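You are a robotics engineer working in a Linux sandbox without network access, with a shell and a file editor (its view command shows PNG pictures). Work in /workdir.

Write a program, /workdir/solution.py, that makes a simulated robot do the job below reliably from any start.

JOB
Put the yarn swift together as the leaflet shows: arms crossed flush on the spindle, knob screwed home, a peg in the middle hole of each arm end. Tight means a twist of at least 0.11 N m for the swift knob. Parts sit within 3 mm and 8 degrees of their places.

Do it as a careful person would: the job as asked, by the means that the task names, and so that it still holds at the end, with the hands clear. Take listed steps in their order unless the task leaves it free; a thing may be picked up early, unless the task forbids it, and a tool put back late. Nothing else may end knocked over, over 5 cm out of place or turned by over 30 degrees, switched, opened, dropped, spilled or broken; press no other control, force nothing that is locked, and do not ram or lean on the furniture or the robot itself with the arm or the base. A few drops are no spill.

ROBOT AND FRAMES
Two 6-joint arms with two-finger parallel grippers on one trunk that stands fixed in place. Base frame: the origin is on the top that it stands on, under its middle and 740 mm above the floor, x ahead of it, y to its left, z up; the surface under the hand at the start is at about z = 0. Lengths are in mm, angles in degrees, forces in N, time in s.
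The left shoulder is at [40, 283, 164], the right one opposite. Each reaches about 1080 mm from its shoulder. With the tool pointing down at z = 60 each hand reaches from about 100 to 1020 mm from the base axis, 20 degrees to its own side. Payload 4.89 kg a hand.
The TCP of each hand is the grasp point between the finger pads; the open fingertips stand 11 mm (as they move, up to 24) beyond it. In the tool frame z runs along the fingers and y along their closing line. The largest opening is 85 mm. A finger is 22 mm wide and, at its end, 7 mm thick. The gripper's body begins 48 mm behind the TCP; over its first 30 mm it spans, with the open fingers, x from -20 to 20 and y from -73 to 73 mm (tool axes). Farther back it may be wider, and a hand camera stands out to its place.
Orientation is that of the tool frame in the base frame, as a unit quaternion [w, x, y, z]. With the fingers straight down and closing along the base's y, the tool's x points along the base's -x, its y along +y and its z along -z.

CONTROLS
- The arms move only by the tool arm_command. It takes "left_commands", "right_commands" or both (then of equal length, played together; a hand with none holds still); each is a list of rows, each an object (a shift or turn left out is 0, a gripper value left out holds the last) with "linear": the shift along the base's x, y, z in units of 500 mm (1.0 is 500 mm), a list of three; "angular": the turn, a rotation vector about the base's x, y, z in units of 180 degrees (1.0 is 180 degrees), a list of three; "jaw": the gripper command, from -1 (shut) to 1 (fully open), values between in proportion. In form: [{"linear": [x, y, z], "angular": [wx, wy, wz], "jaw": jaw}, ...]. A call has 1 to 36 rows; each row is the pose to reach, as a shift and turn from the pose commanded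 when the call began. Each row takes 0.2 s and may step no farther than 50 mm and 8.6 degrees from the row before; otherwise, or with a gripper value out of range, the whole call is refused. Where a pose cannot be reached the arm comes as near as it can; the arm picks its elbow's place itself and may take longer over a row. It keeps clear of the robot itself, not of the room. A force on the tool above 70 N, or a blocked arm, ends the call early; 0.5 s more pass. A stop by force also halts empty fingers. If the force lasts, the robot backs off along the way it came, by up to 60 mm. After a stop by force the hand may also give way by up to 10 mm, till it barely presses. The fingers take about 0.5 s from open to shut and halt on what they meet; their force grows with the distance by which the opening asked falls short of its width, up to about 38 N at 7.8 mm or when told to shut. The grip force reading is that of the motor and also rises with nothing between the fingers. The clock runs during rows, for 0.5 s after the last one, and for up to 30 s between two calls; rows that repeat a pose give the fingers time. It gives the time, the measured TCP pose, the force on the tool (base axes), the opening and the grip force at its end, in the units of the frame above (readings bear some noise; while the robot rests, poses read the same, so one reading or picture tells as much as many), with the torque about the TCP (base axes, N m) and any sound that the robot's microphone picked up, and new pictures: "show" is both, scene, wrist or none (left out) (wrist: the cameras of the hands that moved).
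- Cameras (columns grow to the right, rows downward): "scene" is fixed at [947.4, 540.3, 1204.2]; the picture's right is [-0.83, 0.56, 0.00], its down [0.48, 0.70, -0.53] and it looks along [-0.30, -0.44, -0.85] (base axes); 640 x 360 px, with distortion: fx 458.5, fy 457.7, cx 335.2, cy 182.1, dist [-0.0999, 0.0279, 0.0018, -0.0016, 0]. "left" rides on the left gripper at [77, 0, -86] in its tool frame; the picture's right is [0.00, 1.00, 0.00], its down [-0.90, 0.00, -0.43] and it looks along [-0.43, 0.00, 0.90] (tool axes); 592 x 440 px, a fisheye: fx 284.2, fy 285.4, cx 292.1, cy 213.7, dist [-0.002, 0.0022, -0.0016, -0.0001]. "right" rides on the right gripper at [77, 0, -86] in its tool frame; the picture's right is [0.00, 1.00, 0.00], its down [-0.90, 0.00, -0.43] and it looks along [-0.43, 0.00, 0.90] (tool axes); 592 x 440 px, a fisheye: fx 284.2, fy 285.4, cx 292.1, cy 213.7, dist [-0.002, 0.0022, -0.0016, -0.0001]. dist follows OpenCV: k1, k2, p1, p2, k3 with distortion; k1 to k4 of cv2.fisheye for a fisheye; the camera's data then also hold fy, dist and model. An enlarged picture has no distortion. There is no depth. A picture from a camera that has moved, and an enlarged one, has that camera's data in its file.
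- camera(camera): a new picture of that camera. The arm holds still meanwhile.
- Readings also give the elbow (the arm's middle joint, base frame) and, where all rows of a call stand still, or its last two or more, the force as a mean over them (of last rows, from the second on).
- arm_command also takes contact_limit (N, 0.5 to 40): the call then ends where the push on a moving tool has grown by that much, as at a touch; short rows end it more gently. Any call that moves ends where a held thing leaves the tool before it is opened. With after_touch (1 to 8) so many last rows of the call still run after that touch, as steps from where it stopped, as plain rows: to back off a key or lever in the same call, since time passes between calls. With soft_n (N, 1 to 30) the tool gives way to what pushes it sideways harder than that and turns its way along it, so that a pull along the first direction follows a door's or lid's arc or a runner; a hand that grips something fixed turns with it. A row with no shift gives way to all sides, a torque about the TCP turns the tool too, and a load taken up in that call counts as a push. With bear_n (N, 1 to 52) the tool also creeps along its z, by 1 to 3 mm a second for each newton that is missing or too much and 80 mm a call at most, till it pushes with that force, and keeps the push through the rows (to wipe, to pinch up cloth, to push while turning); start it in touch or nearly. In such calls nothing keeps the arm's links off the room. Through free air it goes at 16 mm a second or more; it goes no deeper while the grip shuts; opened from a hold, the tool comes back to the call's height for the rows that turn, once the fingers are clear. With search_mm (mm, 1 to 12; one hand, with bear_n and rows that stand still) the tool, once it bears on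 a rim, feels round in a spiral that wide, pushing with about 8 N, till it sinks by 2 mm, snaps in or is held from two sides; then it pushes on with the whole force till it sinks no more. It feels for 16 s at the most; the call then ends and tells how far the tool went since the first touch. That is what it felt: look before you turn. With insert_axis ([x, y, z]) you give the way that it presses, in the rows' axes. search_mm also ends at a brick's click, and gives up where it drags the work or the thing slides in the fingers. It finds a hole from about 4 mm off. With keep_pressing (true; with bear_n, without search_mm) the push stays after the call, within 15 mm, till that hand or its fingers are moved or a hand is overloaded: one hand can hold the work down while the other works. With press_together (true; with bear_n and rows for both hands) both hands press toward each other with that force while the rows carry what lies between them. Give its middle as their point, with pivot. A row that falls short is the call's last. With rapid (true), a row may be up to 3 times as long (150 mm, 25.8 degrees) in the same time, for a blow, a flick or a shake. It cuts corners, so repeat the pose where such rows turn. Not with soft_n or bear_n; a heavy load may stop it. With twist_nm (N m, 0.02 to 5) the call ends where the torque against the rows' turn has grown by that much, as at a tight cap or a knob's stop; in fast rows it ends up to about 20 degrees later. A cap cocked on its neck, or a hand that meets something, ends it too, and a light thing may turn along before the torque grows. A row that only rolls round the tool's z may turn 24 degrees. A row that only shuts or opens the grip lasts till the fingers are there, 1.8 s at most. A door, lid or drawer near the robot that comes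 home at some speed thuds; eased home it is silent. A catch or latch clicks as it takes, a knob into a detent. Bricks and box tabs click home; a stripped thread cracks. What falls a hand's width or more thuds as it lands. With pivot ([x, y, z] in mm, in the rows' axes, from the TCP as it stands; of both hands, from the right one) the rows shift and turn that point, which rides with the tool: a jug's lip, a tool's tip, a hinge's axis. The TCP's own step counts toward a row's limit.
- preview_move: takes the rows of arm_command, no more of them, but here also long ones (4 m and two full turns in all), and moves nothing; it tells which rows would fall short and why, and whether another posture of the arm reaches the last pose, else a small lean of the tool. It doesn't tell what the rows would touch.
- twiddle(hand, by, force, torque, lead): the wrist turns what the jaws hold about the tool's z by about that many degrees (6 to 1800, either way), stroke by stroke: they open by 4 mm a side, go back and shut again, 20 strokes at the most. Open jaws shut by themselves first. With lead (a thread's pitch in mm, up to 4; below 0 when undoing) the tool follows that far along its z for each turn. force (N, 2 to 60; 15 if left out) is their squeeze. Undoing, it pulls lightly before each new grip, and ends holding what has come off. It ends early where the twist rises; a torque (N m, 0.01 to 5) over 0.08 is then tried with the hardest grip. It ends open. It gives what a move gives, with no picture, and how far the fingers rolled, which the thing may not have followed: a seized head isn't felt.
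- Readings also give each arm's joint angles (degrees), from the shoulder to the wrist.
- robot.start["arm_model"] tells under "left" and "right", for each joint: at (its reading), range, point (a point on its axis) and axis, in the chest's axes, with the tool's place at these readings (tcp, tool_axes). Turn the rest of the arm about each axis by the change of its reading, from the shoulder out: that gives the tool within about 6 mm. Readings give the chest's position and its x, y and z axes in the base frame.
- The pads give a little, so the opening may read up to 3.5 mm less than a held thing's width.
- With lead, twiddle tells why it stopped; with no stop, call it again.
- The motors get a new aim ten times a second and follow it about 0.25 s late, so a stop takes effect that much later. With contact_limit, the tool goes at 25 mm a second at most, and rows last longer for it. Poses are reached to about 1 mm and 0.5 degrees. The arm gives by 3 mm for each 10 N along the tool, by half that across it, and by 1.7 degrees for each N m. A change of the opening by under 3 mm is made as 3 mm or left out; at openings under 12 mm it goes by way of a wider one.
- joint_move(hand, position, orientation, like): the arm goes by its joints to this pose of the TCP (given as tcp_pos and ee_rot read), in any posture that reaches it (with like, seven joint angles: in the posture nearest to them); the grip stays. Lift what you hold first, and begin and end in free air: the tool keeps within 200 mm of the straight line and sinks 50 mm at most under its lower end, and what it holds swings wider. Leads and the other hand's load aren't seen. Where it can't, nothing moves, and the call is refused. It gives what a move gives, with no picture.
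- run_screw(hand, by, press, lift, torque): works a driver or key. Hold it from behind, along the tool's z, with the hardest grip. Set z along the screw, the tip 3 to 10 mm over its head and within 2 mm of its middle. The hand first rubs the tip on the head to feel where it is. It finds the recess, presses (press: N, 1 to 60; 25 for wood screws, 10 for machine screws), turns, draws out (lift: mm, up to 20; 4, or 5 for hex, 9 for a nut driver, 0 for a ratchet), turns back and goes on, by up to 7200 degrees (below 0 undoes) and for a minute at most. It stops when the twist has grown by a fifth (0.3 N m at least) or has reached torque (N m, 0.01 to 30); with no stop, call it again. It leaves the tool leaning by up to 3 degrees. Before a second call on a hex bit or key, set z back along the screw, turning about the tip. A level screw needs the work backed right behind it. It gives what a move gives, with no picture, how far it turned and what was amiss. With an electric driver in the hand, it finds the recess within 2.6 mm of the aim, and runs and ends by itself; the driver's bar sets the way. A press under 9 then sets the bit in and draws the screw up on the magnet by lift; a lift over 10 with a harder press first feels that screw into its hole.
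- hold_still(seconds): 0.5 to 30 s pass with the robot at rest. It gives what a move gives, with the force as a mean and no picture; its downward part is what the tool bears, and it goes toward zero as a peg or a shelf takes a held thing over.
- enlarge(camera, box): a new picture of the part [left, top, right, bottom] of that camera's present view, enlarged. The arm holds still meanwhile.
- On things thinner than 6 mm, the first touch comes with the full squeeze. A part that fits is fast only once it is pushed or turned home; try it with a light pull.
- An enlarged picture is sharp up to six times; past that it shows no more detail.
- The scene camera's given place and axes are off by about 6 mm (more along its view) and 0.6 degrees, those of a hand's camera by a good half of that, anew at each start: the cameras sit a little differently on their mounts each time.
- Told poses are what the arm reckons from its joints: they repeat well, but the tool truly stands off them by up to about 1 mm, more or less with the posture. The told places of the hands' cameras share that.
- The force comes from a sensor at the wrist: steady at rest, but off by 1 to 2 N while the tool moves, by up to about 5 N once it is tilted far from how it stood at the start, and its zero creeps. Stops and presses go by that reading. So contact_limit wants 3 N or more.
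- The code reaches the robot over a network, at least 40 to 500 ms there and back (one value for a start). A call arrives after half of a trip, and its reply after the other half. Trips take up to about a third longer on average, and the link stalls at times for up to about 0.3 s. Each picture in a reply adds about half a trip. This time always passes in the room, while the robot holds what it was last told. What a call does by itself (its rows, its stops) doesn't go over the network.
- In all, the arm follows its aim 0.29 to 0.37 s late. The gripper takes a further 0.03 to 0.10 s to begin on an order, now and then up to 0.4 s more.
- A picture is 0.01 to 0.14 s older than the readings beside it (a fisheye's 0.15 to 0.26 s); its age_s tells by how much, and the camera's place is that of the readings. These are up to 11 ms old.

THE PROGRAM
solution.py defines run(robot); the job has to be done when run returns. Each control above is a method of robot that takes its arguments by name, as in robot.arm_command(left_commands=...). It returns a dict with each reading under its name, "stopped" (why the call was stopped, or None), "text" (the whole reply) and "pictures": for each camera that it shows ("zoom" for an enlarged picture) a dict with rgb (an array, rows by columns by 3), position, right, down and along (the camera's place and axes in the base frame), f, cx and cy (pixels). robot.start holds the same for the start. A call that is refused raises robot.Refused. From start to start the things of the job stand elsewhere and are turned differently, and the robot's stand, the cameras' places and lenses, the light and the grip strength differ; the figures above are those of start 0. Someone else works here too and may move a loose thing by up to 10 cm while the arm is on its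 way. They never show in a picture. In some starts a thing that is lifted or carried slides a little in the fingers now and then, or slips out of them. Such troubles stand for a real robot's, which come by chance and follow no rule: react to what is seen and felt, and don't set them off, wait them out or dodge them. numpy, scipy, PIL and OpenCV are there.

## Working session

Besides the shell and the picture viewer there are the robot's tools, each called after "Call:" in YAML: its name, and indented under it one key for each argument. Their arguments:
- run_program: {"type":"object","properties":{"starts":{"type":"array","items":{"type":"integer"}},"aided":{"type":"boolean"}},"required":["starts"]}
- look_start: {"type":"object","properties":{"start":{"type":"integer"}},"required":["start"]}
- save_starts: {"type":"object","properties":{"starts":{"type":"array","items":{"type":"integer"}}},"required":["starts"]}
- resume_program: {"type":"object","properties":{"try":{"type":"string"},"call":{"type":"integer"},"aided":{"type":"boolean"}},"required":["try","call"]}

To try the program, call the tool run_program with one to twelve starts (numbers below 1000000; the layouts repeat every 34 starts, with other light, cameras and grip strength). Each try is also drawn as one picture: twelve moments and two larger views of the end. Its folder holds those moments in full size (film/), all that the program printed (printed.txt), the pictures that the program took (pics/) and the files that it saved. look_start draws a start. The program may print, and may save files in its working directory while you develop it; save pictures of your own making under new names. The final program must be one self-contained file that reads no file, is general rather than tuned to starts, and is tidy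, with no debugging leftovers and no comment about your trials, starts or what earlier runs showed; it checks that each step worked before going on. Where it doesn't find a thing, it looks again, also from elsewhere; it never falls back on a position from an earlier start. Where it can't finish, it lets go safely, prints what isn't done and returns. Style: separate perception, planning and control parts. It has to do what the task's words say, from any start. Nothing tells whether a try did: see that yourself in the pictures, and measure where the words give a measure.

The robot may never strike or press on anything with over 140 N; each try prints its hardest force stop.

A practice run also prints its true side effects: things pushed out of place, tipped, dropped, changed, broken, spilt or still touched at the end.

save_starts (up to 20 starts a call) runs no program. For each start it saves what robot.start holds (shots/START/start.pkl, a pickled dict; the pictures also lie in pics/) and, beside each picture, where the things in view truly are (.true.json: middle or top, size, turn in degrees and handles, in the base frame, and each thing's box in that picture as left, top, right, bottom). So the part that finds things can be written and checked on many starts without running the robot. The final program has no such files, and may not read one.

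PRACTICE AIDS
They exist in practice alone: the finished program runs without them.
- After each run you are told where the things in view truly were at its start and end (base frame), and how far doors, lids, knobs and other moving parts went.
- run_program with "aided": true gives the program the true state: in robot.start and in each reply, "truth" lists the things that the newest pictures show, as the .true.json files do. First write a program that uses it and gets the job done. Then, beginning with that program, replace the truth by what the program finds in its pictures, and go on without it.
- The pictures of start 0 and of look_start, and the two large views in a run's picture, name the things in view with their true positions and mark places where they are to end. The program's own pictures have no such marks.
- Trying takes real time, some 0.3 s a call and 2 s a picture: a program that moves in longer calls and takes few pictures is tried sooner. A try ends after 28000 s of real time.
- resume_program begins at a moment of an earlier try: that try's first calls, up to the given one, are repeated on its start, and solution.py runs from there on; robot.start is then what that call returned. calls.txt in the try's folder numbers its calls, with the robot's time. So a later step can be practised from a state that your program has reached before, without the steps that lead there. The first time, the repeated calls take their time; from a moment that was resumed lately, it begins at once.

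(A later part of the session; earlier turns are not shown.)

```bash
cd /workdir; grep -n "CROSS_PLAY" src/*.py
```

```text
src/d_ctl.py:15:CROSS_PLAY = 6.0         # arms that stand farther than this from over the feet are turned back
src/d_ctl.py:623:        if len(self.placed) == len(ORDER) and abs(askew) > CROSS_PLAY:
```

```bash
cd /workdir && sed -n 330,662p src/d_ctl.py
```

```text
    def pick(self, part, grasp):
        hold, hand = inv(part.pose) @ grasp.tool, grasp.hand
        hand.tried.append(grasp.tool)
        self.employ(hand)
        self.travel(backed(grasp.tool, HOVER), grasp.opening)
        self.track(part, 10)
        tool = part.pose @ hold
        hand.move(backed(tool, HOVER - 12))
        if hand.move(backed(tool, 3), stride=5, contact_limit=7):
            raise Setback(f"the fingers met something on their way to the {part.shape.name}")
        self.track(part, 6)
        hand.move(pose(carry(part.pose, hold[:3, 3]), tool[:3, :3]))
        hand.take(part, grasp.width)
        if self.leaflet:
            self.leaflet.pose = nudged(self.leaflet, hand)

    def drag(self, part, hand, tool, way):
        """Draw a part into the open in short strokes, with the shut fingers on top of it."""
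        offset = tool[:3, 3] - part.middle
        self.employ(hand)
        hand.set_jaws(0)
        self.travel(backed(tool, HOVER))
        for _ in range(4):
            self.track(part, 10)
            tool = pose(part.middle + offset, tool[:3, :3])
            hand.move(shifted(tool, 4 * UP), stride=5, contact_limit=5)
            hand.bear(4.0, 4.0)
            hand.send(line(hand.pose, shifted(hand.pose, way * STROKE), 2.0), bear_n=4.0, insert_axis=list(-UP))
            hand.move(shifted(hand.pose, 16 * UP), stride=3)
            part.pose = shifted(part.pose, way * STROKE * 0.75)
        hand.move(backed(hand.pose, HOVER), opening=45)

    def turn_cross(self, angles):
        """Turn the arms on the spindle by the first of these angles that there is room for."""
        arms, around = self.placed[:2], self.loose + [self.leaflet] * bool(self.leaflet)
        angles = [angle for angle in angles if arms and sweeps_clear(self.stand, arms, angle, around)]
        if not angles:
            raise Setback("the arms cannot be turned")
        grasp = plan_grasp(arms[-1], self.hand_choice(), [], self.things(but=arms[-1]))
        if grasp is None:
            raise Setback("there is no room to take hold of the arms")
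        self.pick(arms[-1], grasp)
        self.hand.load = None
        try:
            clockwise, anticlockwise = self.hand.linkage.roll_room(self.hand.joints)
            self.hand.turn_about(self.stand.position, np.clip(angles[0], 7 - clockwise, anticlockwise - 7), 4.0,
                                 contact_limit=8)
        finally:
            self.hand.let_go()
        self.hand.move(backed(self.hand.pose, HOVER), stride=10)
        self.survey(self.hand, LOOKOUTS[0])

    def make_room(self, part, attempt):
        """Get a hemmed-in or unseen part into the open: draw it out, or turn the arms away from over it."""
        drag = part and plan_drag(part, self.hand_choice(), self.things(but=part))
        if drag and (attempt % 4 < 3 or not self.placed):
            self.drag(part, *drag)
        else:
            self.turn_cross((35, -35, 20, -20))

    def lift(self):
        hand = self.hand
        way = hand.load.axis if hand.load.axis[2] > 0.8 else -hand.pose[:3, 2]
        if hand.move(shifted(hand.pose, 22 * way), stride=5, contact_limit=14):
            raise Setback(f"the {hand.load.shape.name} is caught")

    def watch_load(self, views):
        """Note how the load sits in the fingers now."""
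        hand, part = self.hand, self.hand.load
        if not fit_load(part, hand.pose, views, self.things()):
            part.pose = hand.pose @ hand.grip
            raise Setback(f"the {part.shape.name} is not seen in the fingers")
        hand.grip = inv(hand.pose) @ part.pose

    def look_at_load(self):
        """Views of the load and of what lies under it; an arm's slope shows best in a wide one."""
        hand, part = self.hand, self.hand.load
        target = part.position if part.shape is KNOB else sight_point(part, hand.pose, 45)
        views = [hand.look(target, {KNOB: 48, PEG: 62}.get(part.shape, 70))]
        if part.shape in ARMS:
            views.append(hand.look())
        self.watch_load(views)
        return views

    def put_down(self):
        """Set the load down on a free patch, turned so that it comes to lie better."""
        hand = self.hand
        hand.put_downs += 1
        tool = plan_rest(hand, self.hand_choice(hand.load.shape), self.chart, self.things())
        self.travel(shifted(tool, 16 * UP))
        if not hand.move(shifted(tool, 3 * UP), stride=3, contact_limit=6):
            free = hand.force
            hand.press(3.0, 2.5, free)
        hand.let_go()
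        hand.move(backed(hand.pose, 45), stride=6)

    def align(self, seat, twist):
        """Bring the load to just above its seat, by views that show both."""
        hand, part = self.hand, self.hand.load
        for allowed in (np.inf, np.inf, 4.0, 3.0, 2.5):
            if not self.refit_swift(self.look_at_load(), [seat.base] if part.shape is PEG else None, 8):
                raise Setback("the swift is no longer where it was")
            aim = shifted(seat.pose @ spin(twist), UP * (seat.entry + 4.5))
            error = difference(aim, part.pose)
            if norm(error[:2]) < 0.7 and abs(error[2]) < 2.5 and norm(error[3:]) < 0.7:
                return
            if norm(error[:2]) > allowed:
                raise Setback(f"the {part.shape.name} does not come to stand over its seat")
            if norm(error[:2]) > 4:
                hand.move(shifted(aim @ inv(hand.grip), UP * max(0, -error[2])))
            hand.move(aim @ inv(hand.grip), stride=8)

    def drive(self, seat, force):
        """Press the load into its seat, feeling round where it catches; true if it went all the way."""
        hand = self.hand
        for search in (None, 2.0, 3.0):
            hand.bear(force, 0 if search else seat.miss(hand.load)[1] + 6 * (hand.load.shape is PEG), search)
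            if seat.miss(hand.load)[1] < 1.6:
                return True
        return False

    def insert(self, force):
        """Carry the load to a free seat and press it in."""
        hand, shape = self.hand, self.hand.load.shape
        for attempt in range(3):
            self.look_at_load()
            seat = plan_mount(hand, free_seats(shape, self.stand, self.placed), self.things())
            self.travel(shifted(seat.pose, UP * (seat.entry + (28 if shape is DARK_ARM else 18))) @ inv(hand.grip))
            if self.refit_swift([hand.look()], window=14):
                break
            self.survey(hand, LOOKOUTS[attempt % 2])
        for twist in (0, 0, 1, -1):
            self.align(seat, twist)
            free = hand.force
            if self.drive(seat, force):
                return seat, free
            rise = seat.entry + 5 - seat.miss(hand.load)[1]
            if hand.move(shifted(hand.pose, UP * rise), stride=4, contact_limit=25):
                break
        raise Setback(f"the {shape.name} does not go in")

    def regrip_knob(self, knob, angle, opening):
        """Let go of the knob on the spindle, turn the wrist back and take hold again."""
        hand = self.hand
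        hand.let_go()
        hand.turn_about(knob.position, angle, 7.5)
        self.track(knob, 4)
        hand.move(tool_at(knob.middle, hand.pose[:3, 1], -UP, 5.5, KNOB.width))
        free = hand.force, hand.twist
        hand.take(knob, KNOB.width, opening)
        return free

    def run_down(self, free):
        """Run the knob down with a light grip, which slips before the thread is harmed. Gives the
        force and the twist that the hand reads when it is free."""
        hand, knob = self.hand, self.hand.load
        light, slack, halts = KNOB.width - 2.5, hand.twist, 0
        hand.set_jaws(light)
        for _ in range(14):
            hand.press(1.5, 2.5, free)
            room = hand.linkage.roll_room(hand.joints)[0] - 7
            halted = hand.turn_about(knob.position, -room, 7.5, THREAD_PITCH, twist_nm=RUN_DOWN_TORQUE)
            halted = halted or hand.twist - slack > RUN_DOWN_TORQUE
            onward, back = hand.linkage.roll_room(hand.joints)
            free, slack = self.regrip_knob(knob, shortfall(onward, 100) if halted else back - 7, light)
            if halted and knob.position[2] < KNOB_HOME + 1.5:
                return free, slack
            halts = halts + 1 if halted else 0
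            if halts == 3:
                hand.set_jaws(0)
                hand.turn_about(knob.position, hand.linkage.roll_room(hand.joints)[1] - 7, 5.0, THREAD_PITCH)
                raise Setback("the knob binds before it is home")
        raise Setback("the knob does not run down the thread")

    def tighten(self, free, slack):
        """Turn the knob on in small steps with the full grip, till the twist is high enough."""
        hand, knob = self.hand, self.hand.load
        hand.set_jaws(0)
        hand.press(3.0, 7.0, free)
        readings, steady, tight = [0.0] * 2, [0.0] * 10, False
        while not tight and len(readings) < 50:
            hand.turn_about(knob.position, -1.6, 2.0)
            readings.append(hand.twist - slack)
            steady.append(np.median(readings[-3:]))
            tight = readings[-1] >= STOP_TORQUE or steady[-1] >= TIGHT_TORQUE or steady[-10] > LEAST_TORQUE
        hand.ease_off(free)
        if not tight:
            raise Setback("the knob is not tight")

    def seat_under(self, part):
        """The seat that a part has already entered, if any."""
        for _, seat in free_seats(part.shape, self.stand, self.placed):
            aside, above, tilt = seat.miss(part)
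            if aside < 4.5 and above < max(seat.entry - 2, 1.5) and tilt < 28:
                angle = heading(inv(seat.pose) @ part.pose)
                if part.shape not in ARMS:
                    return seat._replace(offset=seat.offset @ spin(angle))
                if abs(angle) < (8 if part.shape is PALE_ARM else 90):
                    return seat
        return None

    def accept(self, part, seat, views):
        """Check in the views that a part sits home; if so it counts as placed from now on."""
        if not self.refit_swift(views, [seat.base] if part.shape is PEG else None):
            return False
        home = shifted(seat.pose, UP * (KNOB_HOME - KNOB_START) * (part.shape is KNOB))
        seated = believable_in(views, part, self.things(but=part), (0.2, 0.2, 4, 2, 2, 5), 5, prior=home)
        gap = difference(part.pose, home)
        high, tilt = (1.1, 4) if part.shape is PEG else (1.5, 2)
        if not (seated and norm(gap[:2]) < 1.5 and -1.6 < gap[2] < high and angle_between(part.axis, UP) < tilt):
            return False
        part.pose = motion(gap * [1, 1, 0, 0, 0, 1], home[:3, 3]) @ home
        self.loose = [body for body in self.loose if body is not part]
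        self.placed.append(part)
        for hand in self.hands:
            hand.tried, hand.put_downs = [], 0
        return True

    def mount(self, shape, attempt):
        """One try at the next part; true if it ends up in its place."""
        if self.hand.load:
            raise Setback("the hand is not free")
        part, views = self.find(shape, attempt)
        self.handled, self.vain_searches = part, 0 if part else self.vain_searches + 1
        if part is None:
            print(f"No {shape.name} is in sight.")
            return self.make_room(None, attempt)
        seat = self.seat_under(part)
        if seat and shape is not KNOB and self.accept(part, seat, views):
            return True
        grasp = plan_grasp(part, self.hand_choice(), free_seats(shape, self.stand, self.placed), self.things(but=part))
        if grasp is None:
            return self.make_room(part, attempt)
        self.pick(part, grasp)
        hand, force = self.hand, {KNOB: 4.0, PEG: min(10.0 + attempt, 15.0)}.get(shape, 7.0)
        if seat:
            free = hand.force
            if shape is not KNOB:
                hand.move(shifted(seat.pose, UP * seat.miss(part)[1]) @ inv(hand.grip), stride=2)
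                self.drive(seat, force)
        else:
            self.lift()
            if not grasp.direct:
                self.look_at_load()
                self.put_down()
                return False
            seat, free = self.insert(force)
        if shape is KNOB:
            self.tighten(*self.run_down(free))
        hand.ease_off(free)
        hand.let_go()
        hand.move(backed(hand.pose, 25 if shape is PEG else 45), stride=10)
        view = hand.look(carry(part.pose, UP * 45 * (shape is PEG)), {KNOB: 50, PEG: 62}.get(shape, 120))
        if not (self.accept(part, seat, [view]) or self.accept(part, seat, self.inspect(part) or [view])):
            raise Setback(f"the {shape.name} does not sit home")
        return True

    def free_hand(self, put_down):
        """Get rid of the load without a fall, in the given way, and draw the hand back."""
        hand = self.hand
        if hand.load and not self.seat_under(hand.load):
            put_down()
        if hand.load or hand.opening < 12:
            hand.let_go()
        if hand.pose[2, 3] < 170:
            hand.move(backed(hand.pose, 45), stride=8)

    def lower_load(self):
        hand = self.hand
        hand.move(shifted(hand.pose, -UP * hand.load.cloud[:, 2].min()), stride=5, contact_limit=5)

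    def straighten_leaflet(self):
        """The shoulders pass close by the leaflet; push it back if they have shifted it much."""
        for _ in range(2):
            if not self.leaflet or leaflet_drift(self.leaflet, self.leaflet_home)[0] < LEAFLET_PLAY:
                return
            around = self.things(but=self.leaflet)
            hand, first, last = plan_push(self.leaflet, self.leaflet_home, self.hand_choice(), around)
            self.employ(hand)
            hand.set_jaws(0)
            self.travel(backed(first, HOVER))
            if not hand.move(first, stride=5, contact_limit=6):
                hand.move(last, stride=4, contact_limit=15)
                hand.move(first, stride=8)
            hand.move(backed(hand.pose, HOVER), opening=45)
            self.survey(hand, LOOKOUTS[0])

    def review(self):
        """Look the table over. A peg that is not seen in its hole has to be seen to again."""
        self.survey(self.hand, LOOKOUTS[0])
        self.placed = [part for part in self.placed if part.shape is not PEG or all(self.chart.head_sightings(part))]
        self.straighten_leaflet()
        askew = wrapped(heading(self.placed[0].pose) - heading(self.stand.pose), 90)
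        if len(self.placed) == len(ORDER) and abs(askew) > CROSS_PLAY:
            self.turn_cross((-askew, 90 * np.sign(askew) - askew))

    # ---- the job -------------------------------------------------------------------

    def attempt(self, step, *arguments):
        """Run a step and give its result; after a setback, get the hand free and give None."""
        remedies = [partial(self.free_hand, way) for way in [self.put_down] * 3 + [self.lower_load]]
        for action in [partial(step, *arguments)] + remedies:
            try:
                return action()
            except (Setback, self.robot.Refused) as trouble:
                print(f"Setback: {trouble}")
        return None

    def assemble(self):
        """Mount the missing parts in their order, till all are in place or one will not go."""
        for _ in range(2 * len(ORDER)):
            if len(self.placed) == len(ORDER):
                return
            shape = ORDER[len(self.placed)]
            attempts = (attempt for attempt in range(TRIES) if self.vain_searches < SEARCHES)
            if not any(self.attempt(self.mount, shape, attempt) for attempt in attempts):
                return
            if shape is KNOB or len(self.placed) == len(ORDER):
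                self.attempt(self.review)

    def perform(self):
        """Assemble the swift with the hands whose cameras can be relied on."""
        self.hands = [hand for hand in self.hands if self.attempt(self.calibrate, hand)]
        if self.hands:
            self.assemble()
        self.attempt(self.travel, self.hand.post(PARK))


def run(robot):
    job = Job(robot)
    job.perform()
    missing = [shape.name for shape in ORDER[len(job.placed):]]
    print("Not done: " + ", ".join(missing) if missing else "The swift is put together.")
```

```bash
cd /workdir && sed -n 1,556p src/c_plan.py
```

```text
# ======================================================================================
# Planning: postures, clearances, grasps, routes and places to put things
# ======================================================================================

HOVER = 60.0             # the hand takes its last look this far before a grasp
PLAYS = (16, 8)          # the jaws come this much wider than the part, with ample and with scant room
ARM_GRIP = 31.0          # an arm is held this far from its hole, which faces the camera
STROKE = 12.0            # shut fingers draw a part this far at a time; a rolling one goes half as far
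OUT_OF_REACH = 250.0     # the cost of a part that has to be put down for the other hand
TRUNK_FRONT = 245.0      # a load keeps ahead of this x, clear of the robot's shoulders
STEEPEST = 56.0          # the tool leans no farther from straight down
NEARBY = np.array([70, 70, 70, 25, 25, 40])      # the step within which two tool poses are much the same

# A way to take a part: the width that the jaws meet, the opening that they come with, and whether
# the part can be mounted as it is held.
Grasp = namedtuple("Grasp", "hand tool width opening direct")
# A way to hold a part on a level top: the part's tilt, and how far the hand then reaches below it.
Hold = namedtuple("Hold", "cost tool tilt sag")
Limbs = namedtuple("Limbs", "column upper fore wrist")


class Seat(namedtuple("Seat", "base offset entry")):
    """Where a part belongs on another body, and how far above that the two first meet."""

    @property
    def pose(self):
        return self.base.pose @ self.offset

    def miss(self, part):
        """How far a part is off this seat: sideways, upward and in tilt."""
        gap = part.position - self.pose[:3, 3]
        return norm(gap[:2]), gap[2], angle_between(part.axis, self.pose[:3, 2])


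class Linkage:
    """The joints of one arm, from the model that the robot tells."""

    def __init__(self, model, chest):
        self.used = used = np.ptp(model["range"], axis=1) > 0
        self.rest, self.limits = np.array(model["at"])[used], np.array(model["range"])[used]
        self.points = carry(chest, model["point"])[used]
        self.axes = np.array(model["axis"])[used] @ chest[:3, :3].T
        self.tool = chest @ pose(model["tcp"], np.transpose(model["tool_axes"]))

    def forward(self, joints):
        frame, points, axes = np.eye(4), [], []
        for angle, point, axis in zip(joints - self.rest, self.points, self.axes):
            points.append(carry(frame, point))
            axes.append(frame[:3, :3] @ axis)
            frame = frame @ motion(np.r_[0, 0, 0, axis * angle], point)
        return np.array(points), np.array(axes), frame @ self.tool

    def solve(self, target, margin=6.0):
        """The joint angles for a tool pose in the arm's usual posture, or None."""
        joints = self.rest.copy()
        for _ in range(40):
            points, axes, tool = self.forward(joints)
            error = difference(target, tool) * [1, 1, 1, 4, 4, 4]
            if norm(error) < 0.5:
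                joints[-1] = wrapped(joints[-1])
                within = (joints > self.limits[:, 0] + margin) & (joints < self.limits[:, 1] - margin)
                return joints if within.all() else None
            rates = np.c_[np.radians(np.cross(axes, tool[:3, 3] - points)), 4 * axes]
            step = np.linalg.solve(rates @ rates.T + 0.05 * np.eye(6), rates @ error)
            joints += step * min(1, 30 / np.abs(step).max())
        return None

    def winding(self, joints):
        """Roughly the tool's turn about the vertical, counted on past half a turn."""
        return joints[0] * self.axes[0, 2] + joints[-1] * self.axes[-1, 2]

    def roll_room(self, joints):
        """How far the wrist can still roll clockwise and anticlockwise, seen from above."""
        low, high = np.sort((self.limits[-1] - joints[-1]) * np.sign(self.axes[-1, 2]))
        return -low, high

    def limbs(self, joints):
        """Rows of middles and radii of the spheres that fill the arm, from its foot to the flange."""
        points, axes, tool = self.forward(joints)
        elbow = points[2] + axes[1] * np.dot(points[1] - points[2], axes[1])

        def tube(radius, *corners):
            return np.vstack([np.linspace(np.r_[start, radius], np.r_[end, radius], int(norm(end - start) / 25) + 2)
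                              for start, end in zip(corners, corners[1:])])

        return Limbs(tube(57, points[0] * [1, 1, 0], np.r_[points[0][:2], points[1][2]], points[1]),
                     tube(57, points[1], elbow), tube(45, points[2], points[3]),
                     tube(48, *points[3:], carry(tool, -UP * 120)))


def gap_between(spheres, others):
    return (norm(spheres[:, None, :3] - others[:, :3], axis=2) - spheres[:, None, 3] - others[:, 3]).min()


def clearance(points, obstacles):
    """The least distance of these points from the obstacles."""
    return min([body.distance(points).min(initial=np.inf) for body in obstacles], default=np.inf)


def footprint_distance(boards, points):
    """How far outside the boards these points lie, seen from above; below 0 inside one."""
    gaps = [(np.abs(board.local(points)) - board.shape.blocks[0].half)[..., :2].max(axis=-1) for board in boards]
    return np.min(gaps + [np.full(points.shape[:-1], 99.0)], axis=0)


def shortfall(room, wanted):
    return np.maximum(0.0, wanted - room)


def backed(tool, distance):
    return tool @ pose(-UP * distance)


def lean_of(tool):
    return angle_between(tool[:3, 2], -UP)


def hand_points(tool, openings):
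    return carry(tool, np.vstack([gripper_cloud(round(opening)) for opening in openings]))


def hand_cost(tool, openings, obstacles):
    """What speaks against the hand standing at this pose and drawing back from it."""
    points = hand_points(tool, openings)
    if points[:, 2].min() < 0.8:
        return np.inf
    near = [body for body in obstacles if body.distance(tool[:3, 3]) < 260]
    fingers = points[:, 2] < tool[2, 3] + 35
    boards = [body for body in near if body.shape.name == "board"]
    others = [body for body in near if body not in boards]
    floor = min(points[:, 2].min(), clearance(points, boards))
    swept = np.vstack([points - tool[:3, 2] * back for back in (0, 15, 35, HOVER)])
    room = clearance(swept, others)
    if min(floor - 0.8, room + 2) < 0:
        return np.inf
    return (6 * shortfall(floor, 2.5) + 12 * shortfall(room, 4) + shortfall(room, 20)
            + 0.3 * shortfall(clearance(points[~fingers], others), 40))


def limb_room(spheres, obstacles):
    """How far these spheres keep from the obstacles and the table."""
    gaps = [body.distance(spheres[:, :3]) for body in obstacles] + [spheres[:, 2]]
    return (np.min(gaps, axis=0) - spheres[:, 3]).min()


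def much_like(tool, others):
    """How many of the other tool poses are much the same as this one."""
    return sum(norm(difference(tool, other) / NEARBY) < 1 for other in others)


def posture_cost(hand, tool, obstacles):
    """What speaks against the arm's posture for this tool pose. A steep upper arm may nudge the
    leaflet along; a stretched one would bear down on it."""
    joints = hand.linkage.solve(tool)
    if joints is None or abs(joints[4]) > 140 or much_like(tool, hand.barred):
        return np.inf
    limbs = hand.linkage.limbs(joints)
    outer = np.vstack([limbs.fore, limbs.wrist])
    upper_room, room = limb_room(limbs.upper, obstacles), limb_room(outer, obstacles)
    steep = angle_between(limbs.upper[-1, :3] - limbs.upper[0, :3], UP) < 36
    folded = gap_between(limbs.wrist, np.vstack([limbs.column, limbs.upper]))
    if room < 10 or (upper_room < 10 and not steep) or folded < 45 or limbs.wrist[:, 0].min() < 110:
        return np.inf
    apart = gap_between(np.vstack([limbs.upper, outer]), hand.neighbour)
    return (4 * max(shortfall(upper_room, 8 if steep else 25), shortfall(room, 25)) + 2 * shortfall(folded, 110)
            + 3 * shortfall(apart, 40) + 0.03 * abs(joints[-1]) + 0.5 * shortfall(170 - abs(joints[-1]), 15)
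            + 0.1 * abs(joints[0]))


def approach_cost(hand, tool, obstacles, distance=HOVER):
    """What speaks against the arm's postures at this tool pose and this far before it."""
    return max(posture_cost(hand, backed(tool, back), obstacles) for back in (0, distance))


def reach_cost(hand, point, obstacles):
    """What speaks against this hand pointing straight down at a point."""
    return min(posture_cost(hand, pose(point) @ spin(yaw) @ pose(rotation=TOOL_DOWN), obstacles) for yaw in (-60, 60))


def cheapest(options, further_cost, usual=0.0):
    """The best of (cost, option) pairs once a further cost, dearer to work out, is added. Options
    that could only win with a further cost below the usual one are not tried."""
    best_cost, best = np.inf, None
    for cost, option in sorted(options, key=lambda pair: pair[0]):
        if cost + usual >= best_cost:
            break
        cost += further_cost(option)
        if cost < best_cost:
            best_cost, best = cost, option
    return best


def tool_at(point, closing, pointing, depth, width):
    """The tool pose at which the fingertips reach this deep beyond a point."""
    closing = unit(closing - pointing * np.dot(closing, pointing))
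    rotation = np.column_stack([np.cross(closing, pointing), closing, pointing])
    return pose(point + pointing * (depth - fingertip(width)), rotation)


def arm_grips(arm):
    """Ways to hold an arm as (cost, tool pose, width, direct). One that lies upside down is best
    held well off its middle, which leaves the fingers room to roll it over at the edge of a board."""
    along, across, top = arm.pose[:3, :3].T
    faces = ((top, 28.0, 5.0), (-top, 28.0, 5.0), (across, 18.0, -3.0), (-across, 18.0, -3.0))
    upper, width, depth = max(faces, key=lambda face: face[0][2])
    best = 105.0 if np.dot(upper, top) < -0.5 else ARM_GRIP
    for side, offset, less in product((-1, 1), (ARM_GRIP, 42.0, 60.0, 75.0, 90.0, 105.0), (0.0, 3.0)):
        ahead = along * side
        tool = tool_at(arm.position - ahead * offset, np.cross(-upper, ahead), -upper, depth - less, width)
        direct = upper is top and offset < 50
        yield abs(offset - best) + 3 * less + 100 * (not direct), tool, width, direct


def sight_point(part, tool, height):
    """Where the camera is aimed at a part: this high on a peg, and near the fingers on an arm."""
    if part.shape in ARMS:
        along = part.local(carry(tool, AHEAD * ARM_GRIP))[0]
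        return carry(part.pose, AHEAD * np.sign(along) * shortfall(15, abs(along)))
    return carry(part.pose, UP * height) if part.shape is PEG else part.middle


def turned_grips(part):
    """Ways to hold a knob or a peg as (cost, tool pose, width, direct)."""
    shape, lean = part.shape, angle_between(part.axis, UP)
    if lean < STEEPEST:
        # A slanted hold on a peg's head brings the wrist nearer to the shoulder for a far seat.
        depth, slants = (5.5, [0]) if shape is KNOB else (15.0, [0, 20, 35])
        for closing, slant in product(circle(24) @ part.pose[:3, :3].T, slants):
            tool = tool_at(part.middle, closing, turn(closing * -slant) @ -part.axis, depth, shape.width)
            yield 1.2 * slant, tool, shape.width, True
    if 8 < lean < 172:
        closings = [unit(np.cross(part.axis, UP)) * side for side in (-1, 1)]
    else:
        closings = circle(16) if shape is KNOB else []
    for closing, pitch in product(closings, range(-55, 56, 10)):
        pointing = turn(closing * pitch) @ -UP
        askew = angle_between(pointing, -part.axis)
        if shape is KNOB:
            for depth in (2.0, 4.0, 6.0):
                yield 100 - 2 * depth, tool_at(part.middle, closing, pointing, depth, shape.width), shape.width, False
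        elif 30 < askew < 150:
            # The lowest corner of the pads reaches this far beyond the peg's axis.
            for height, corner in product((36, 48, 62), (4.5, 6.2, 9.0)):
                depth = (corner - 11 * abs(np.cos(np.radians(askew)))) / np.sin(np.radians(askew))
                tool = tool_at(carry(part.pose, UP * height), closing, pointing, depth, SHAFT)
                direct, hidden = askew < STEEPEST and height > 45, np.dot(tool[:3, 0], part.axis) > 0
                cost = 52 - 3 * corner + 0.5 * (62 - height)
                yield cost + (abs(askew - 45) + 30 * hidden if direct else 120), tool, SHAFT, direct


def resting_cost(shape, tilt, drop):
    """How far from ready for mounting a part comes to lie if it is let go at this tilt and height.
    An arm rolls back as it drops off the lower finger."""
    if shape in ARMS:
        tilt = tilt + 2 * drop
        return np.select([tilt < 50, tilt < 119], [0.2 * tilt, 70 + 3 * shortfall(110, tilt)], 400) + 4 * drop
    if shape is KNOB:
        return (1.5 * tilt if tilt < 22 else 60 + 2 * abs(tilt - 90) if abs(tilt - 90) < 13 else 200.0) + 4 * drop
    return abs(tilt - 90) + 4 * drop


def resting_holds(shape, grip, width):
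    """The best ways to hold a part on a level top, its middle over the origin, and last the way with
    the tool upright. The grip is the part's pose in the tool frame."""
    holds = []
    for lean in range(-69, 70, 3):
        tool = pose(rotation=TOOL_DOWN @ turn((AHEAD if shape in ARMS else LEFT) * lean))
        if shape in ARMS:
            along = (tool @ grip)[:3, 0]
            tool = pose(rotation=turn(swing(along, along * [1, 1, 0]))) @ tool
        part = Body(shape, tool @ grip)
        tool = shifted(tool, -np.r_[part.middle[:2], part.cloud[:, 2].min()])
        sag = shortfall(hand_points(tool, (width, width + 11))[:, 2].min(), 1.2)
        tilt = angle_between(part.axis, UP)
        cost = resting_cost(shape, tilt, shortfall(BOARD_TOP * (shape in ARMS), sag)) + 0.05 * abs(lean) + 0.1 * sag
        holds.append(Hold(cost, tool, tilt, sag))
    return sorted(holds, key=lambda hold: hold.cost)[:3] + [holds[len(holds) // 2]]


def plan_grasp(part, hands, seats, obstacles):
    """The best grasp of a part that goes to one of these seats, if there is room for any; hands maps
    each hand to the cost of choosing it. A grasp that has failed more than once grows dearer."""
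    known = {}

    def mounting_cost(hand, grip):
        kind = (hand, *np.round(5 * grip[:3, 2]), round(grip[0, 0]) * (part.shape in ARMS))
        if kind not in known:
            yaws = [0] if part.shape in ARMS else range(0, 360, 45)
            known[kind] = min([cost + posture_cost(hand, seat.pose @ spin(yaw) @ inv(grip), obstacles)
                               for (cost, seat), yaw in product(seats, yaws)] + [OUT_OF_REACH])
        return known[kind]

    def further_cost(grasp):
        cost, grip = hand_cost(grasp.tool, (grasp.width, grasp.opening), obstacles), inv(grasp.tool) @ part.pose
        cost += 30 * shortfall(1, much_like(grasp.tool, grasp.hand.tried))
        if cost < np.inf:
            cost += approach_cost(grasp.hand, grasp.tool, obstacles)
        if cost < np.inf and seats:
            cost += (mounting_cost(grasp.hand, grip) if grasp.direct
                     else resting_holds(part.shape, grip, grasp.width)[0].cost)
        return cost

    grips = arm_grips(part) if part.shape in ARMS else turned_grips(part)
    options = []
    for (cost, tool, width, direct), (hand, extra), play in product(grips, hands.items(), PLAYS):
        if lean_of(tool) <= STEEPEST:
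            cost = cost + 0.2 * lean_of(tool) + extra + 5 * (PLAYS[0] - play)
            options.append((cost, Grasp(hand, tool, width, width + play, direct)))
    return cheapest(options, further_cost)


def retaking_cost(part, hands, obstacles):
    """What speaks against taking a part up again. A lying knob or peg is taken slantwise from its top."""
    if part.shape in ARMS or abs(part.axis[2]) > 0.7:
        return min(extra + reach_cost(hand, part.middle + 20 * UP, obstacles) for hand, extra in hands.items())
    point = part.middle - part.axis * 28 * (part.shape is PEG)
    tool = tool_at(point, np.cross(UP, part.axis), unit(-UP - part.axis), -6.0, part.shape.width)
    cost = hand_cost(tool, [part.shape.width + PLAYS[0]], obstacles)
    if cost == np.inf:
        return cost
    return 2 * cost + min(extra + approach_cost(hand, tool, obstacles) for hand, extra in hands.items())


def plan_rest(hand, hands, chart, obstacles):
    """A tool pose for putting the load down on a free patch of the table or of a board, where one of
    the hands can take it up well. Fingers that reach lower than the load have to stand beside the
    board, or else the load drops the last bit."""
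    shape, openings = hand.load.shape, (hand.opening, hand.opening + 11)
    boards = [body for body in obstacles if body.shape.name == "board"]
    others = [body for body in obstacles if body not in boards]
    spots = chart.GRID[::5, ::5].reshape(-1, 2) @ AXES[:2]
    spots = spots[chart.edge_distance(spots) > 70]
    footing = -footprint_distance(boards, spots)
    on_board = footing > (60 if shape is PEG else 22)
    options = []
    for hold, angle in product(resting_holds(shape, hand.grip, hand.opening), range(0, 360, 15)):
        tool = spin(angle) @ hold.tool
        outline = spots[:, None] + carry(tool @ hand.grip, shape.cloud[::7]) * [1, 1, 0]
        points = hand_points(tool, openings)
        low = points[points[:, 2] < max(1.2, points[:, 2].min() + 1)][::3]
        overhang = footprint_distance(boards, spots[:, None] + low).min(axis=1) * on_board
        drop = np.where(overhang > 8, shortfall(BOARD_TOP, hold.sag), hold.sag)
        room = np.min([body.distance(outline + 14 * UP).min(axis=1) for body in others], axis=0)
        room = np.minimum(room, np.where(on_board, 50, footprint_distance(boards, outline).min(axis=1) + 12))
        inland = chart.edge_distance(outline).min(axis=1)
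        costs = (resting_cost(shape, hold.tilt, drop) + norm(spots - hand.load.middle, axis=1) / 12
                 + abs(wrapped(heading(tool) - heading(hand.pose))) / 15 + shortfall(room, 65)
                 + shortfall(inland, 70 if shape in ARMS else 110)
                 + (drop < hold.sag) * (shortfall(overhang, 22) + shortfall(footing, 35)))
        fits = (room > 28) & ((inland > 25) | (shape in ARMS)) & (outline[..., 0].min(axis=1) > TRUNK_FRONT)
        order = np.array([i for i in np.argsort(costs) if fits[i]], int)
        for i in order[np.unique(spots[order] // 80, axis=0, return_index=True)[1]]:
            options.append((costs[i], shifted(tool, spots[i] + UP * (drop[i] + BOARD_TOP * on_board[i]))))

    def further_cost(tool):
        cost = 2 * hand_cost(tool, openings, obstacles)
        if cost < np.inf:
            cost += approach_cost(hand, tool, obstacles, 45)
        if cost < np.inf:
            cost += retaking_cost(Body(shape, tool @ hand.grip), hands, obstacles) - min(hands.values())
        return cost

    tool = cheapest(options, further_cost, usual=30)
    if tool is None:
        raise Setback(f"there is no room to put the {shape.name} down")
    return tool


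def plan_drag(part, hands, obstacles):
    """A hand, a tool pose that sets its shut fingers on top of a part, and the direction in which
    the part is drawn into the open."""
    cloud = part.cloud
    beside = [body for body in obstacles if body.shape.name != "board" or cloud[:, 2].min() < BOARD_TOP - 4]
    column = np.vstack([cloud, cloud + 30 * UP])
    ways = circle(24)
    probes = ((cloud, 10), (cloud, 25), (column, 40))
    merits = [sum(min(clearance(points + way * step, beside), 25) for points, step in probes)
              - 6 * abs(np.dot(way, part.axis)) for way in ways]
    way = ways[np.argmax(merits)]
    point = part.middle + (part.pose[:3, 0] * ARM_GRIP if part.shape in ARMS else 0)
    top = cloud[norm((cloud - point)[:, :2], axis=1) < 18, 2].max() - point[2]
    options = []
    for lean, yaw in product([0 * UP, *circle(8) * 15, *circle(8) * 30], range(0, 360, 30)):
        rotation = turn(lean) @ spin(yaw)[:3, :3] @ TOOL_DOWN
        tool = backed(pose(point, rotation), top + fingertip(0))
        cost = max(hand_cost(shifted(tool, way * step + 3 * UP), [0], obstacles) for step in (0, 2 * STROKE))
        options += [(cost + norm(lean) + extra, (hand, tool, way)) for hand, extra in hands.items() if cost < np.inf]
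    return cheapest(options, lambda drag: approach_cost(drag[0], drag[1], obstacles))


def sweeps_clear(stand, arms, angle, obstacles):
    """Whether the arms can be turned about the spindle by this angle without running into anything."""
    cloud = np.vstack([arm.cloud for arm in arms])
    swept = [carry(motion(np.r_[0, 0, 0, UP * part], stand.position), cloud) for part in np.linspace(0, angle, 16)]
    return clearance(np.vstack(swept), obstacles) > min(3, clearance(cloud, obstacles) - 0.3)


def free_seats(shape, stand, placed):
    """The seats that the next part of this shape may take, each with a cost."""
    if shape is PALE_ARM:
        entry = SPINDLE_TOP - ARM_SEAT + 9
        return [(4 * abs(wrapped(angle, 90)), Seat(stand, pose(UP * ARM_SEAT) @ spin(angle), entry))
                for angle in range(0, 360, 15)]
    if shape is DARK_ARM:
        return [(0.0, Seat(placed[0], spin(angle), SPINDLE_TOP - ARM_SEAT)) for angle in (-90, 90)]
    if shape is KNOB:
        return [(0.0, Seat(stand, pose(UP * KNOB_START), SPINDLE_TOP - KNOB_START))]
    seats = [Seat(arm, pose((side * HOLE_PLACES[1], 0, 9 - PIN_LENGTH)), PIN_LENGTH)
             for arm in placed[:2] for side in (-1, 1)]
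    return [(0.0, seat) for seat in seats if all(seat.miss(body)[0] > 20 for body in placed)]


def plan_mount(hand, seats, obstacles):
    """The seat for the load, turned so that the hand stands well at it."""
    part, options = hand.load, []
    loose = [body for body in obstacles if body.shape not in (STAND, *ARMS) and body.shape.name != "board"]
    for cost, seat in seats:
        if part.shape in ARMS:
            cross = np.vstack([carry(seat.pose @ spin(angle), part.shape.cloud) for angle in (0, 90)])
            options.append((cost + 30 * shortfall(clearance(cross, loose), 6), seat))
            continue
        for angle in range(0, 360, 10):
            turned = seat._replace(offset=seat.offset @ spin(angle))
            facing = (turned.pose @ inv(hand.grip))[:3, 0]
            awkward = 25 * abs(np.dot(facing, seat.base.pose[:3, 0])) - 0.15 * norm(seat.pose[:3, 3] - part.position)
            options.append((cost + 100 + awkward * (part.shape is PEG), turned))

    def further_cost(seat):
        tool = seat.pose @ inv(hand.grip)
        cost = posture_cost(hand, tool, obstacles)
        if cost < np.inf and part.shape is KNOB:
            cost += hand.linkage.roll_room(hand.linkage.solve(tool))[1] / 4
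        if cost < np.inf:
            cost += hand_cost(tool, (hand.opening, hand.opening + 10), obstacles)
        return cost + norm(turn_vector(tool[:3, :3] @ hand.pose[:3, :3].T)) / 30

    seat = cheapest(options, further_cost)
    if seat is None:
        raise Setback(f"the {part.shape.name} cannot be mounted as it is held")
    return seat


def plan_views(target, hands, obstacles):
    """A hand and two tool poses from which its camera sees a point from two sides."""
    options = [(extra + abs(offset) / 6, (hand, [pose((target[0] + 25, target[1] + offset + side, 205), TOOL_DOWN)
                                                for side in (-55, 55)]))
               for hand, extra in hands.items() for offset in range(-270, 271, 45)]
    views = cheapest(options, lambda option: max(posture_cost(option[0], tool, obstacles) for tool in option[1]))
    if views is None:
        raise Setback("neither hand can look there")
    return views


def nudged(leaflet, hand):
    """Where the leaflet stands after the arm, in its present posture, has pushed it ahead."""
    spheres = hand.linkage.limbs(hand.joints).upper
    aside = leaflet.local(spheres[0, :3])[1]
    step = np.r_[AHEAD, 0, 0, -np.degrees(aside / LEAFLET.gyration ** 2)]
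    for push in range(0, 80, 3):
        place = Body(LEAFLET, leaflet.pose @ motion(step * push, LEAFLET.middle))
        if (place.distance(spheres[:, :3]) > spheres[:, 3]).all():
            return place.pose
    return leaflet.pose


def leaflet_drift(leaflet, home):
    """How far the leaflet's middle stands ahead of where it stood, and by how much it is turned."""
    middle = carry(inv(home) @ leaflet.pose, LEAFLET.middle)
    return middle[0] - LEAFLET.middle[0], heading(inv(home) @ leaflet.pose)


def plan_push(leaflet, home, hands, obstacles):
    """A hand and the first and last tool pose for pushing the leaflet home with shut fingers. A push
    off its middle turns it back as well."""
    ahead, turned = leaflet_drift(leaflet, home)
    best = np.clip(-np.radians(turned) * LEAFLET.gyration ** 2 / ahead, -150, 150)
    options = []
    for aside, yaw, lean in product(best + np.arange(-60, 61, 20), range(0, 360, 30), (0, 12, 25)):
        rotation = turn(LEFT * lean) @ turn(UP * yaw) @ TOOL_DOWN
        ends = [frame @ backed(pose((gap, aside, 13), rotation), fingertip(0))
                for frame, gap in ((leaflet.pose, 18), (home, 3))]
        cost = abs(aside - best) + hand_cost(ends[0], [0], obstacles + [leaflet])
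        options += [(cost + extra, (hand, *ends)) for hand, extra in hands.items()]
    push = cheapest(options, lambda push: posture_cost(push[0], push[1], obstacles + [leaflet])
                    + posture_cost(push[0], push[2], obstacles + [Body(LEAFLET, home)]))
    if push is None:
        raise Setback("there is no room to push the leaflet back")
    return push


def line(start, end, stride, degrees=7.0):
    """Poses along the straight way from one pose to another, the first left out."""
    step = difference(end, start)
    count = int(max(norm(step[:3]) / stride, norm(step[3:]) / degrees)) + 1
    return [motion(step * (i + 1) / count, start[:3, 3]) @ start for i in range(count)]


def lean_and_turn(tool):
    lean = swing(-UP, tool[:3, 2])
    return lean, heading(turn(-lean) @ tool[:3, :3] @ TOOL_DOWN)


def passable(hand, tools, obstacles):
    """Whether the hand, its load and its wrist keep clear of everything at all these poses."""
    cloud = gripper_cloud(round(hand.opening))
    if hand.load:
        cloud = np.vstack([cloud, carry(hand.grip, hand.load.shape.cloud)])
    points = np.vstack([carry(tool, cloud) for tool in tools])
    low = points[points[:, 2] < 300]
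    if points[:, 2].min() < 10 or any(clearance(low, [body]) < body.shape.berth for body in obstacles):
        return False
    postures = [joints for joints in map(hand.linkage.solve, tools[::4]) if joints is not None]
    return all(limb_room(hand.linkage.limbs(joints).wrist, obstacles) > 8 for joints in postures)


def bulges(hand, straight):
    """Sideways offsets for a straight way. A load is carried round a tall thing rather than over it,
    but not out toward the table's edge, unless it would come too near the robot."""
    arch = np.sin(np.linspace(0, np.pi, len(straight)))[:, None]
    if not hand.load:
        return [arch * 0 * UP]
    places = straight[:, :3, 3]
    rears = np.array([carry(tool @ hand.grip, hand.load.shape.cloud)[:, 0].min() for tool in straight])
    forward = min((shortfall(rears, TRUNK_FRONT) / np.maximum(arch[:, 0], 0.5)).max(), 150.0)
    if forward > 0:
        return [arch * forward * AHEAD]
    aside = np.cross(UP, places[-1] - places[0])
    offsets = [arch * aside * size / max(1, norm(aside) / 400) for size in (0, -0.15, 0.15, -0.3, 0.3)]
    return [offset for offset in offsets
            if (places + offset)[:, 0].max() < places[:, 0].max() + 15 and (rears + offset[:, 0]).min() >= TRUNK_FRONT]


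def route(hand, goal, obstacles, stride):
    """Poses that lead to the goal: up, over and down, no higher than the obstacles make it needful."""
    start, joints = hand.pose, hand.linkage.solve(goal, margin=1.0)
    if joints is None:
        raise Setback("a pose is out of reach")
    (lean, yaw), (end_lean, end_yaw) = lean_and_turn(start), lean_and_turn(goal)
    about = hand.linkage.winding(joints) - hand.linkage.winding(hand.joints)
    sweep = about + wrapped(end_yaw - yaw - about)
    shift = goal[:3, 3] - start[:3, 3]
    count = int(max(norm(shift) / stride, np.hypot(sweep, norm(end_lean - lean)) / 6.8)) + 1
    straight = np.array([pose(start[:3, 3] + shift * share,
                              turn(lean + (end_lean - lean) * share) @ turn(UP * (yaw + sweep * share)) @ TOOL_DOWN)
                         for share in np.linspace(0, 1, 2 * count + 1)])
    levels = np.arange(min(straight[:, 2, 3].min(), 320), 420, 10)
    ways = product(levels, bulges(hand, straight))
    for level, bulge in sorted(ways, key=lambda way: way[0] + 0.4 * np.abs(way[1]).max()):
        over = straight.copy()
        over[:, :3, 3] += bulge
        over[:, 2, 3] = np.maximum(over[:, 2, 3], level)
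        if passable(hand, over, obstacles):
            break
    rise, sink = line(start, over[0], stride), line(over[-1], goal, stride)
    return rise + rise[-1:] * (len(rise) > 1) + list(over[2::2]) + [over[-1]] * (len(sink) > 1) + sink
```

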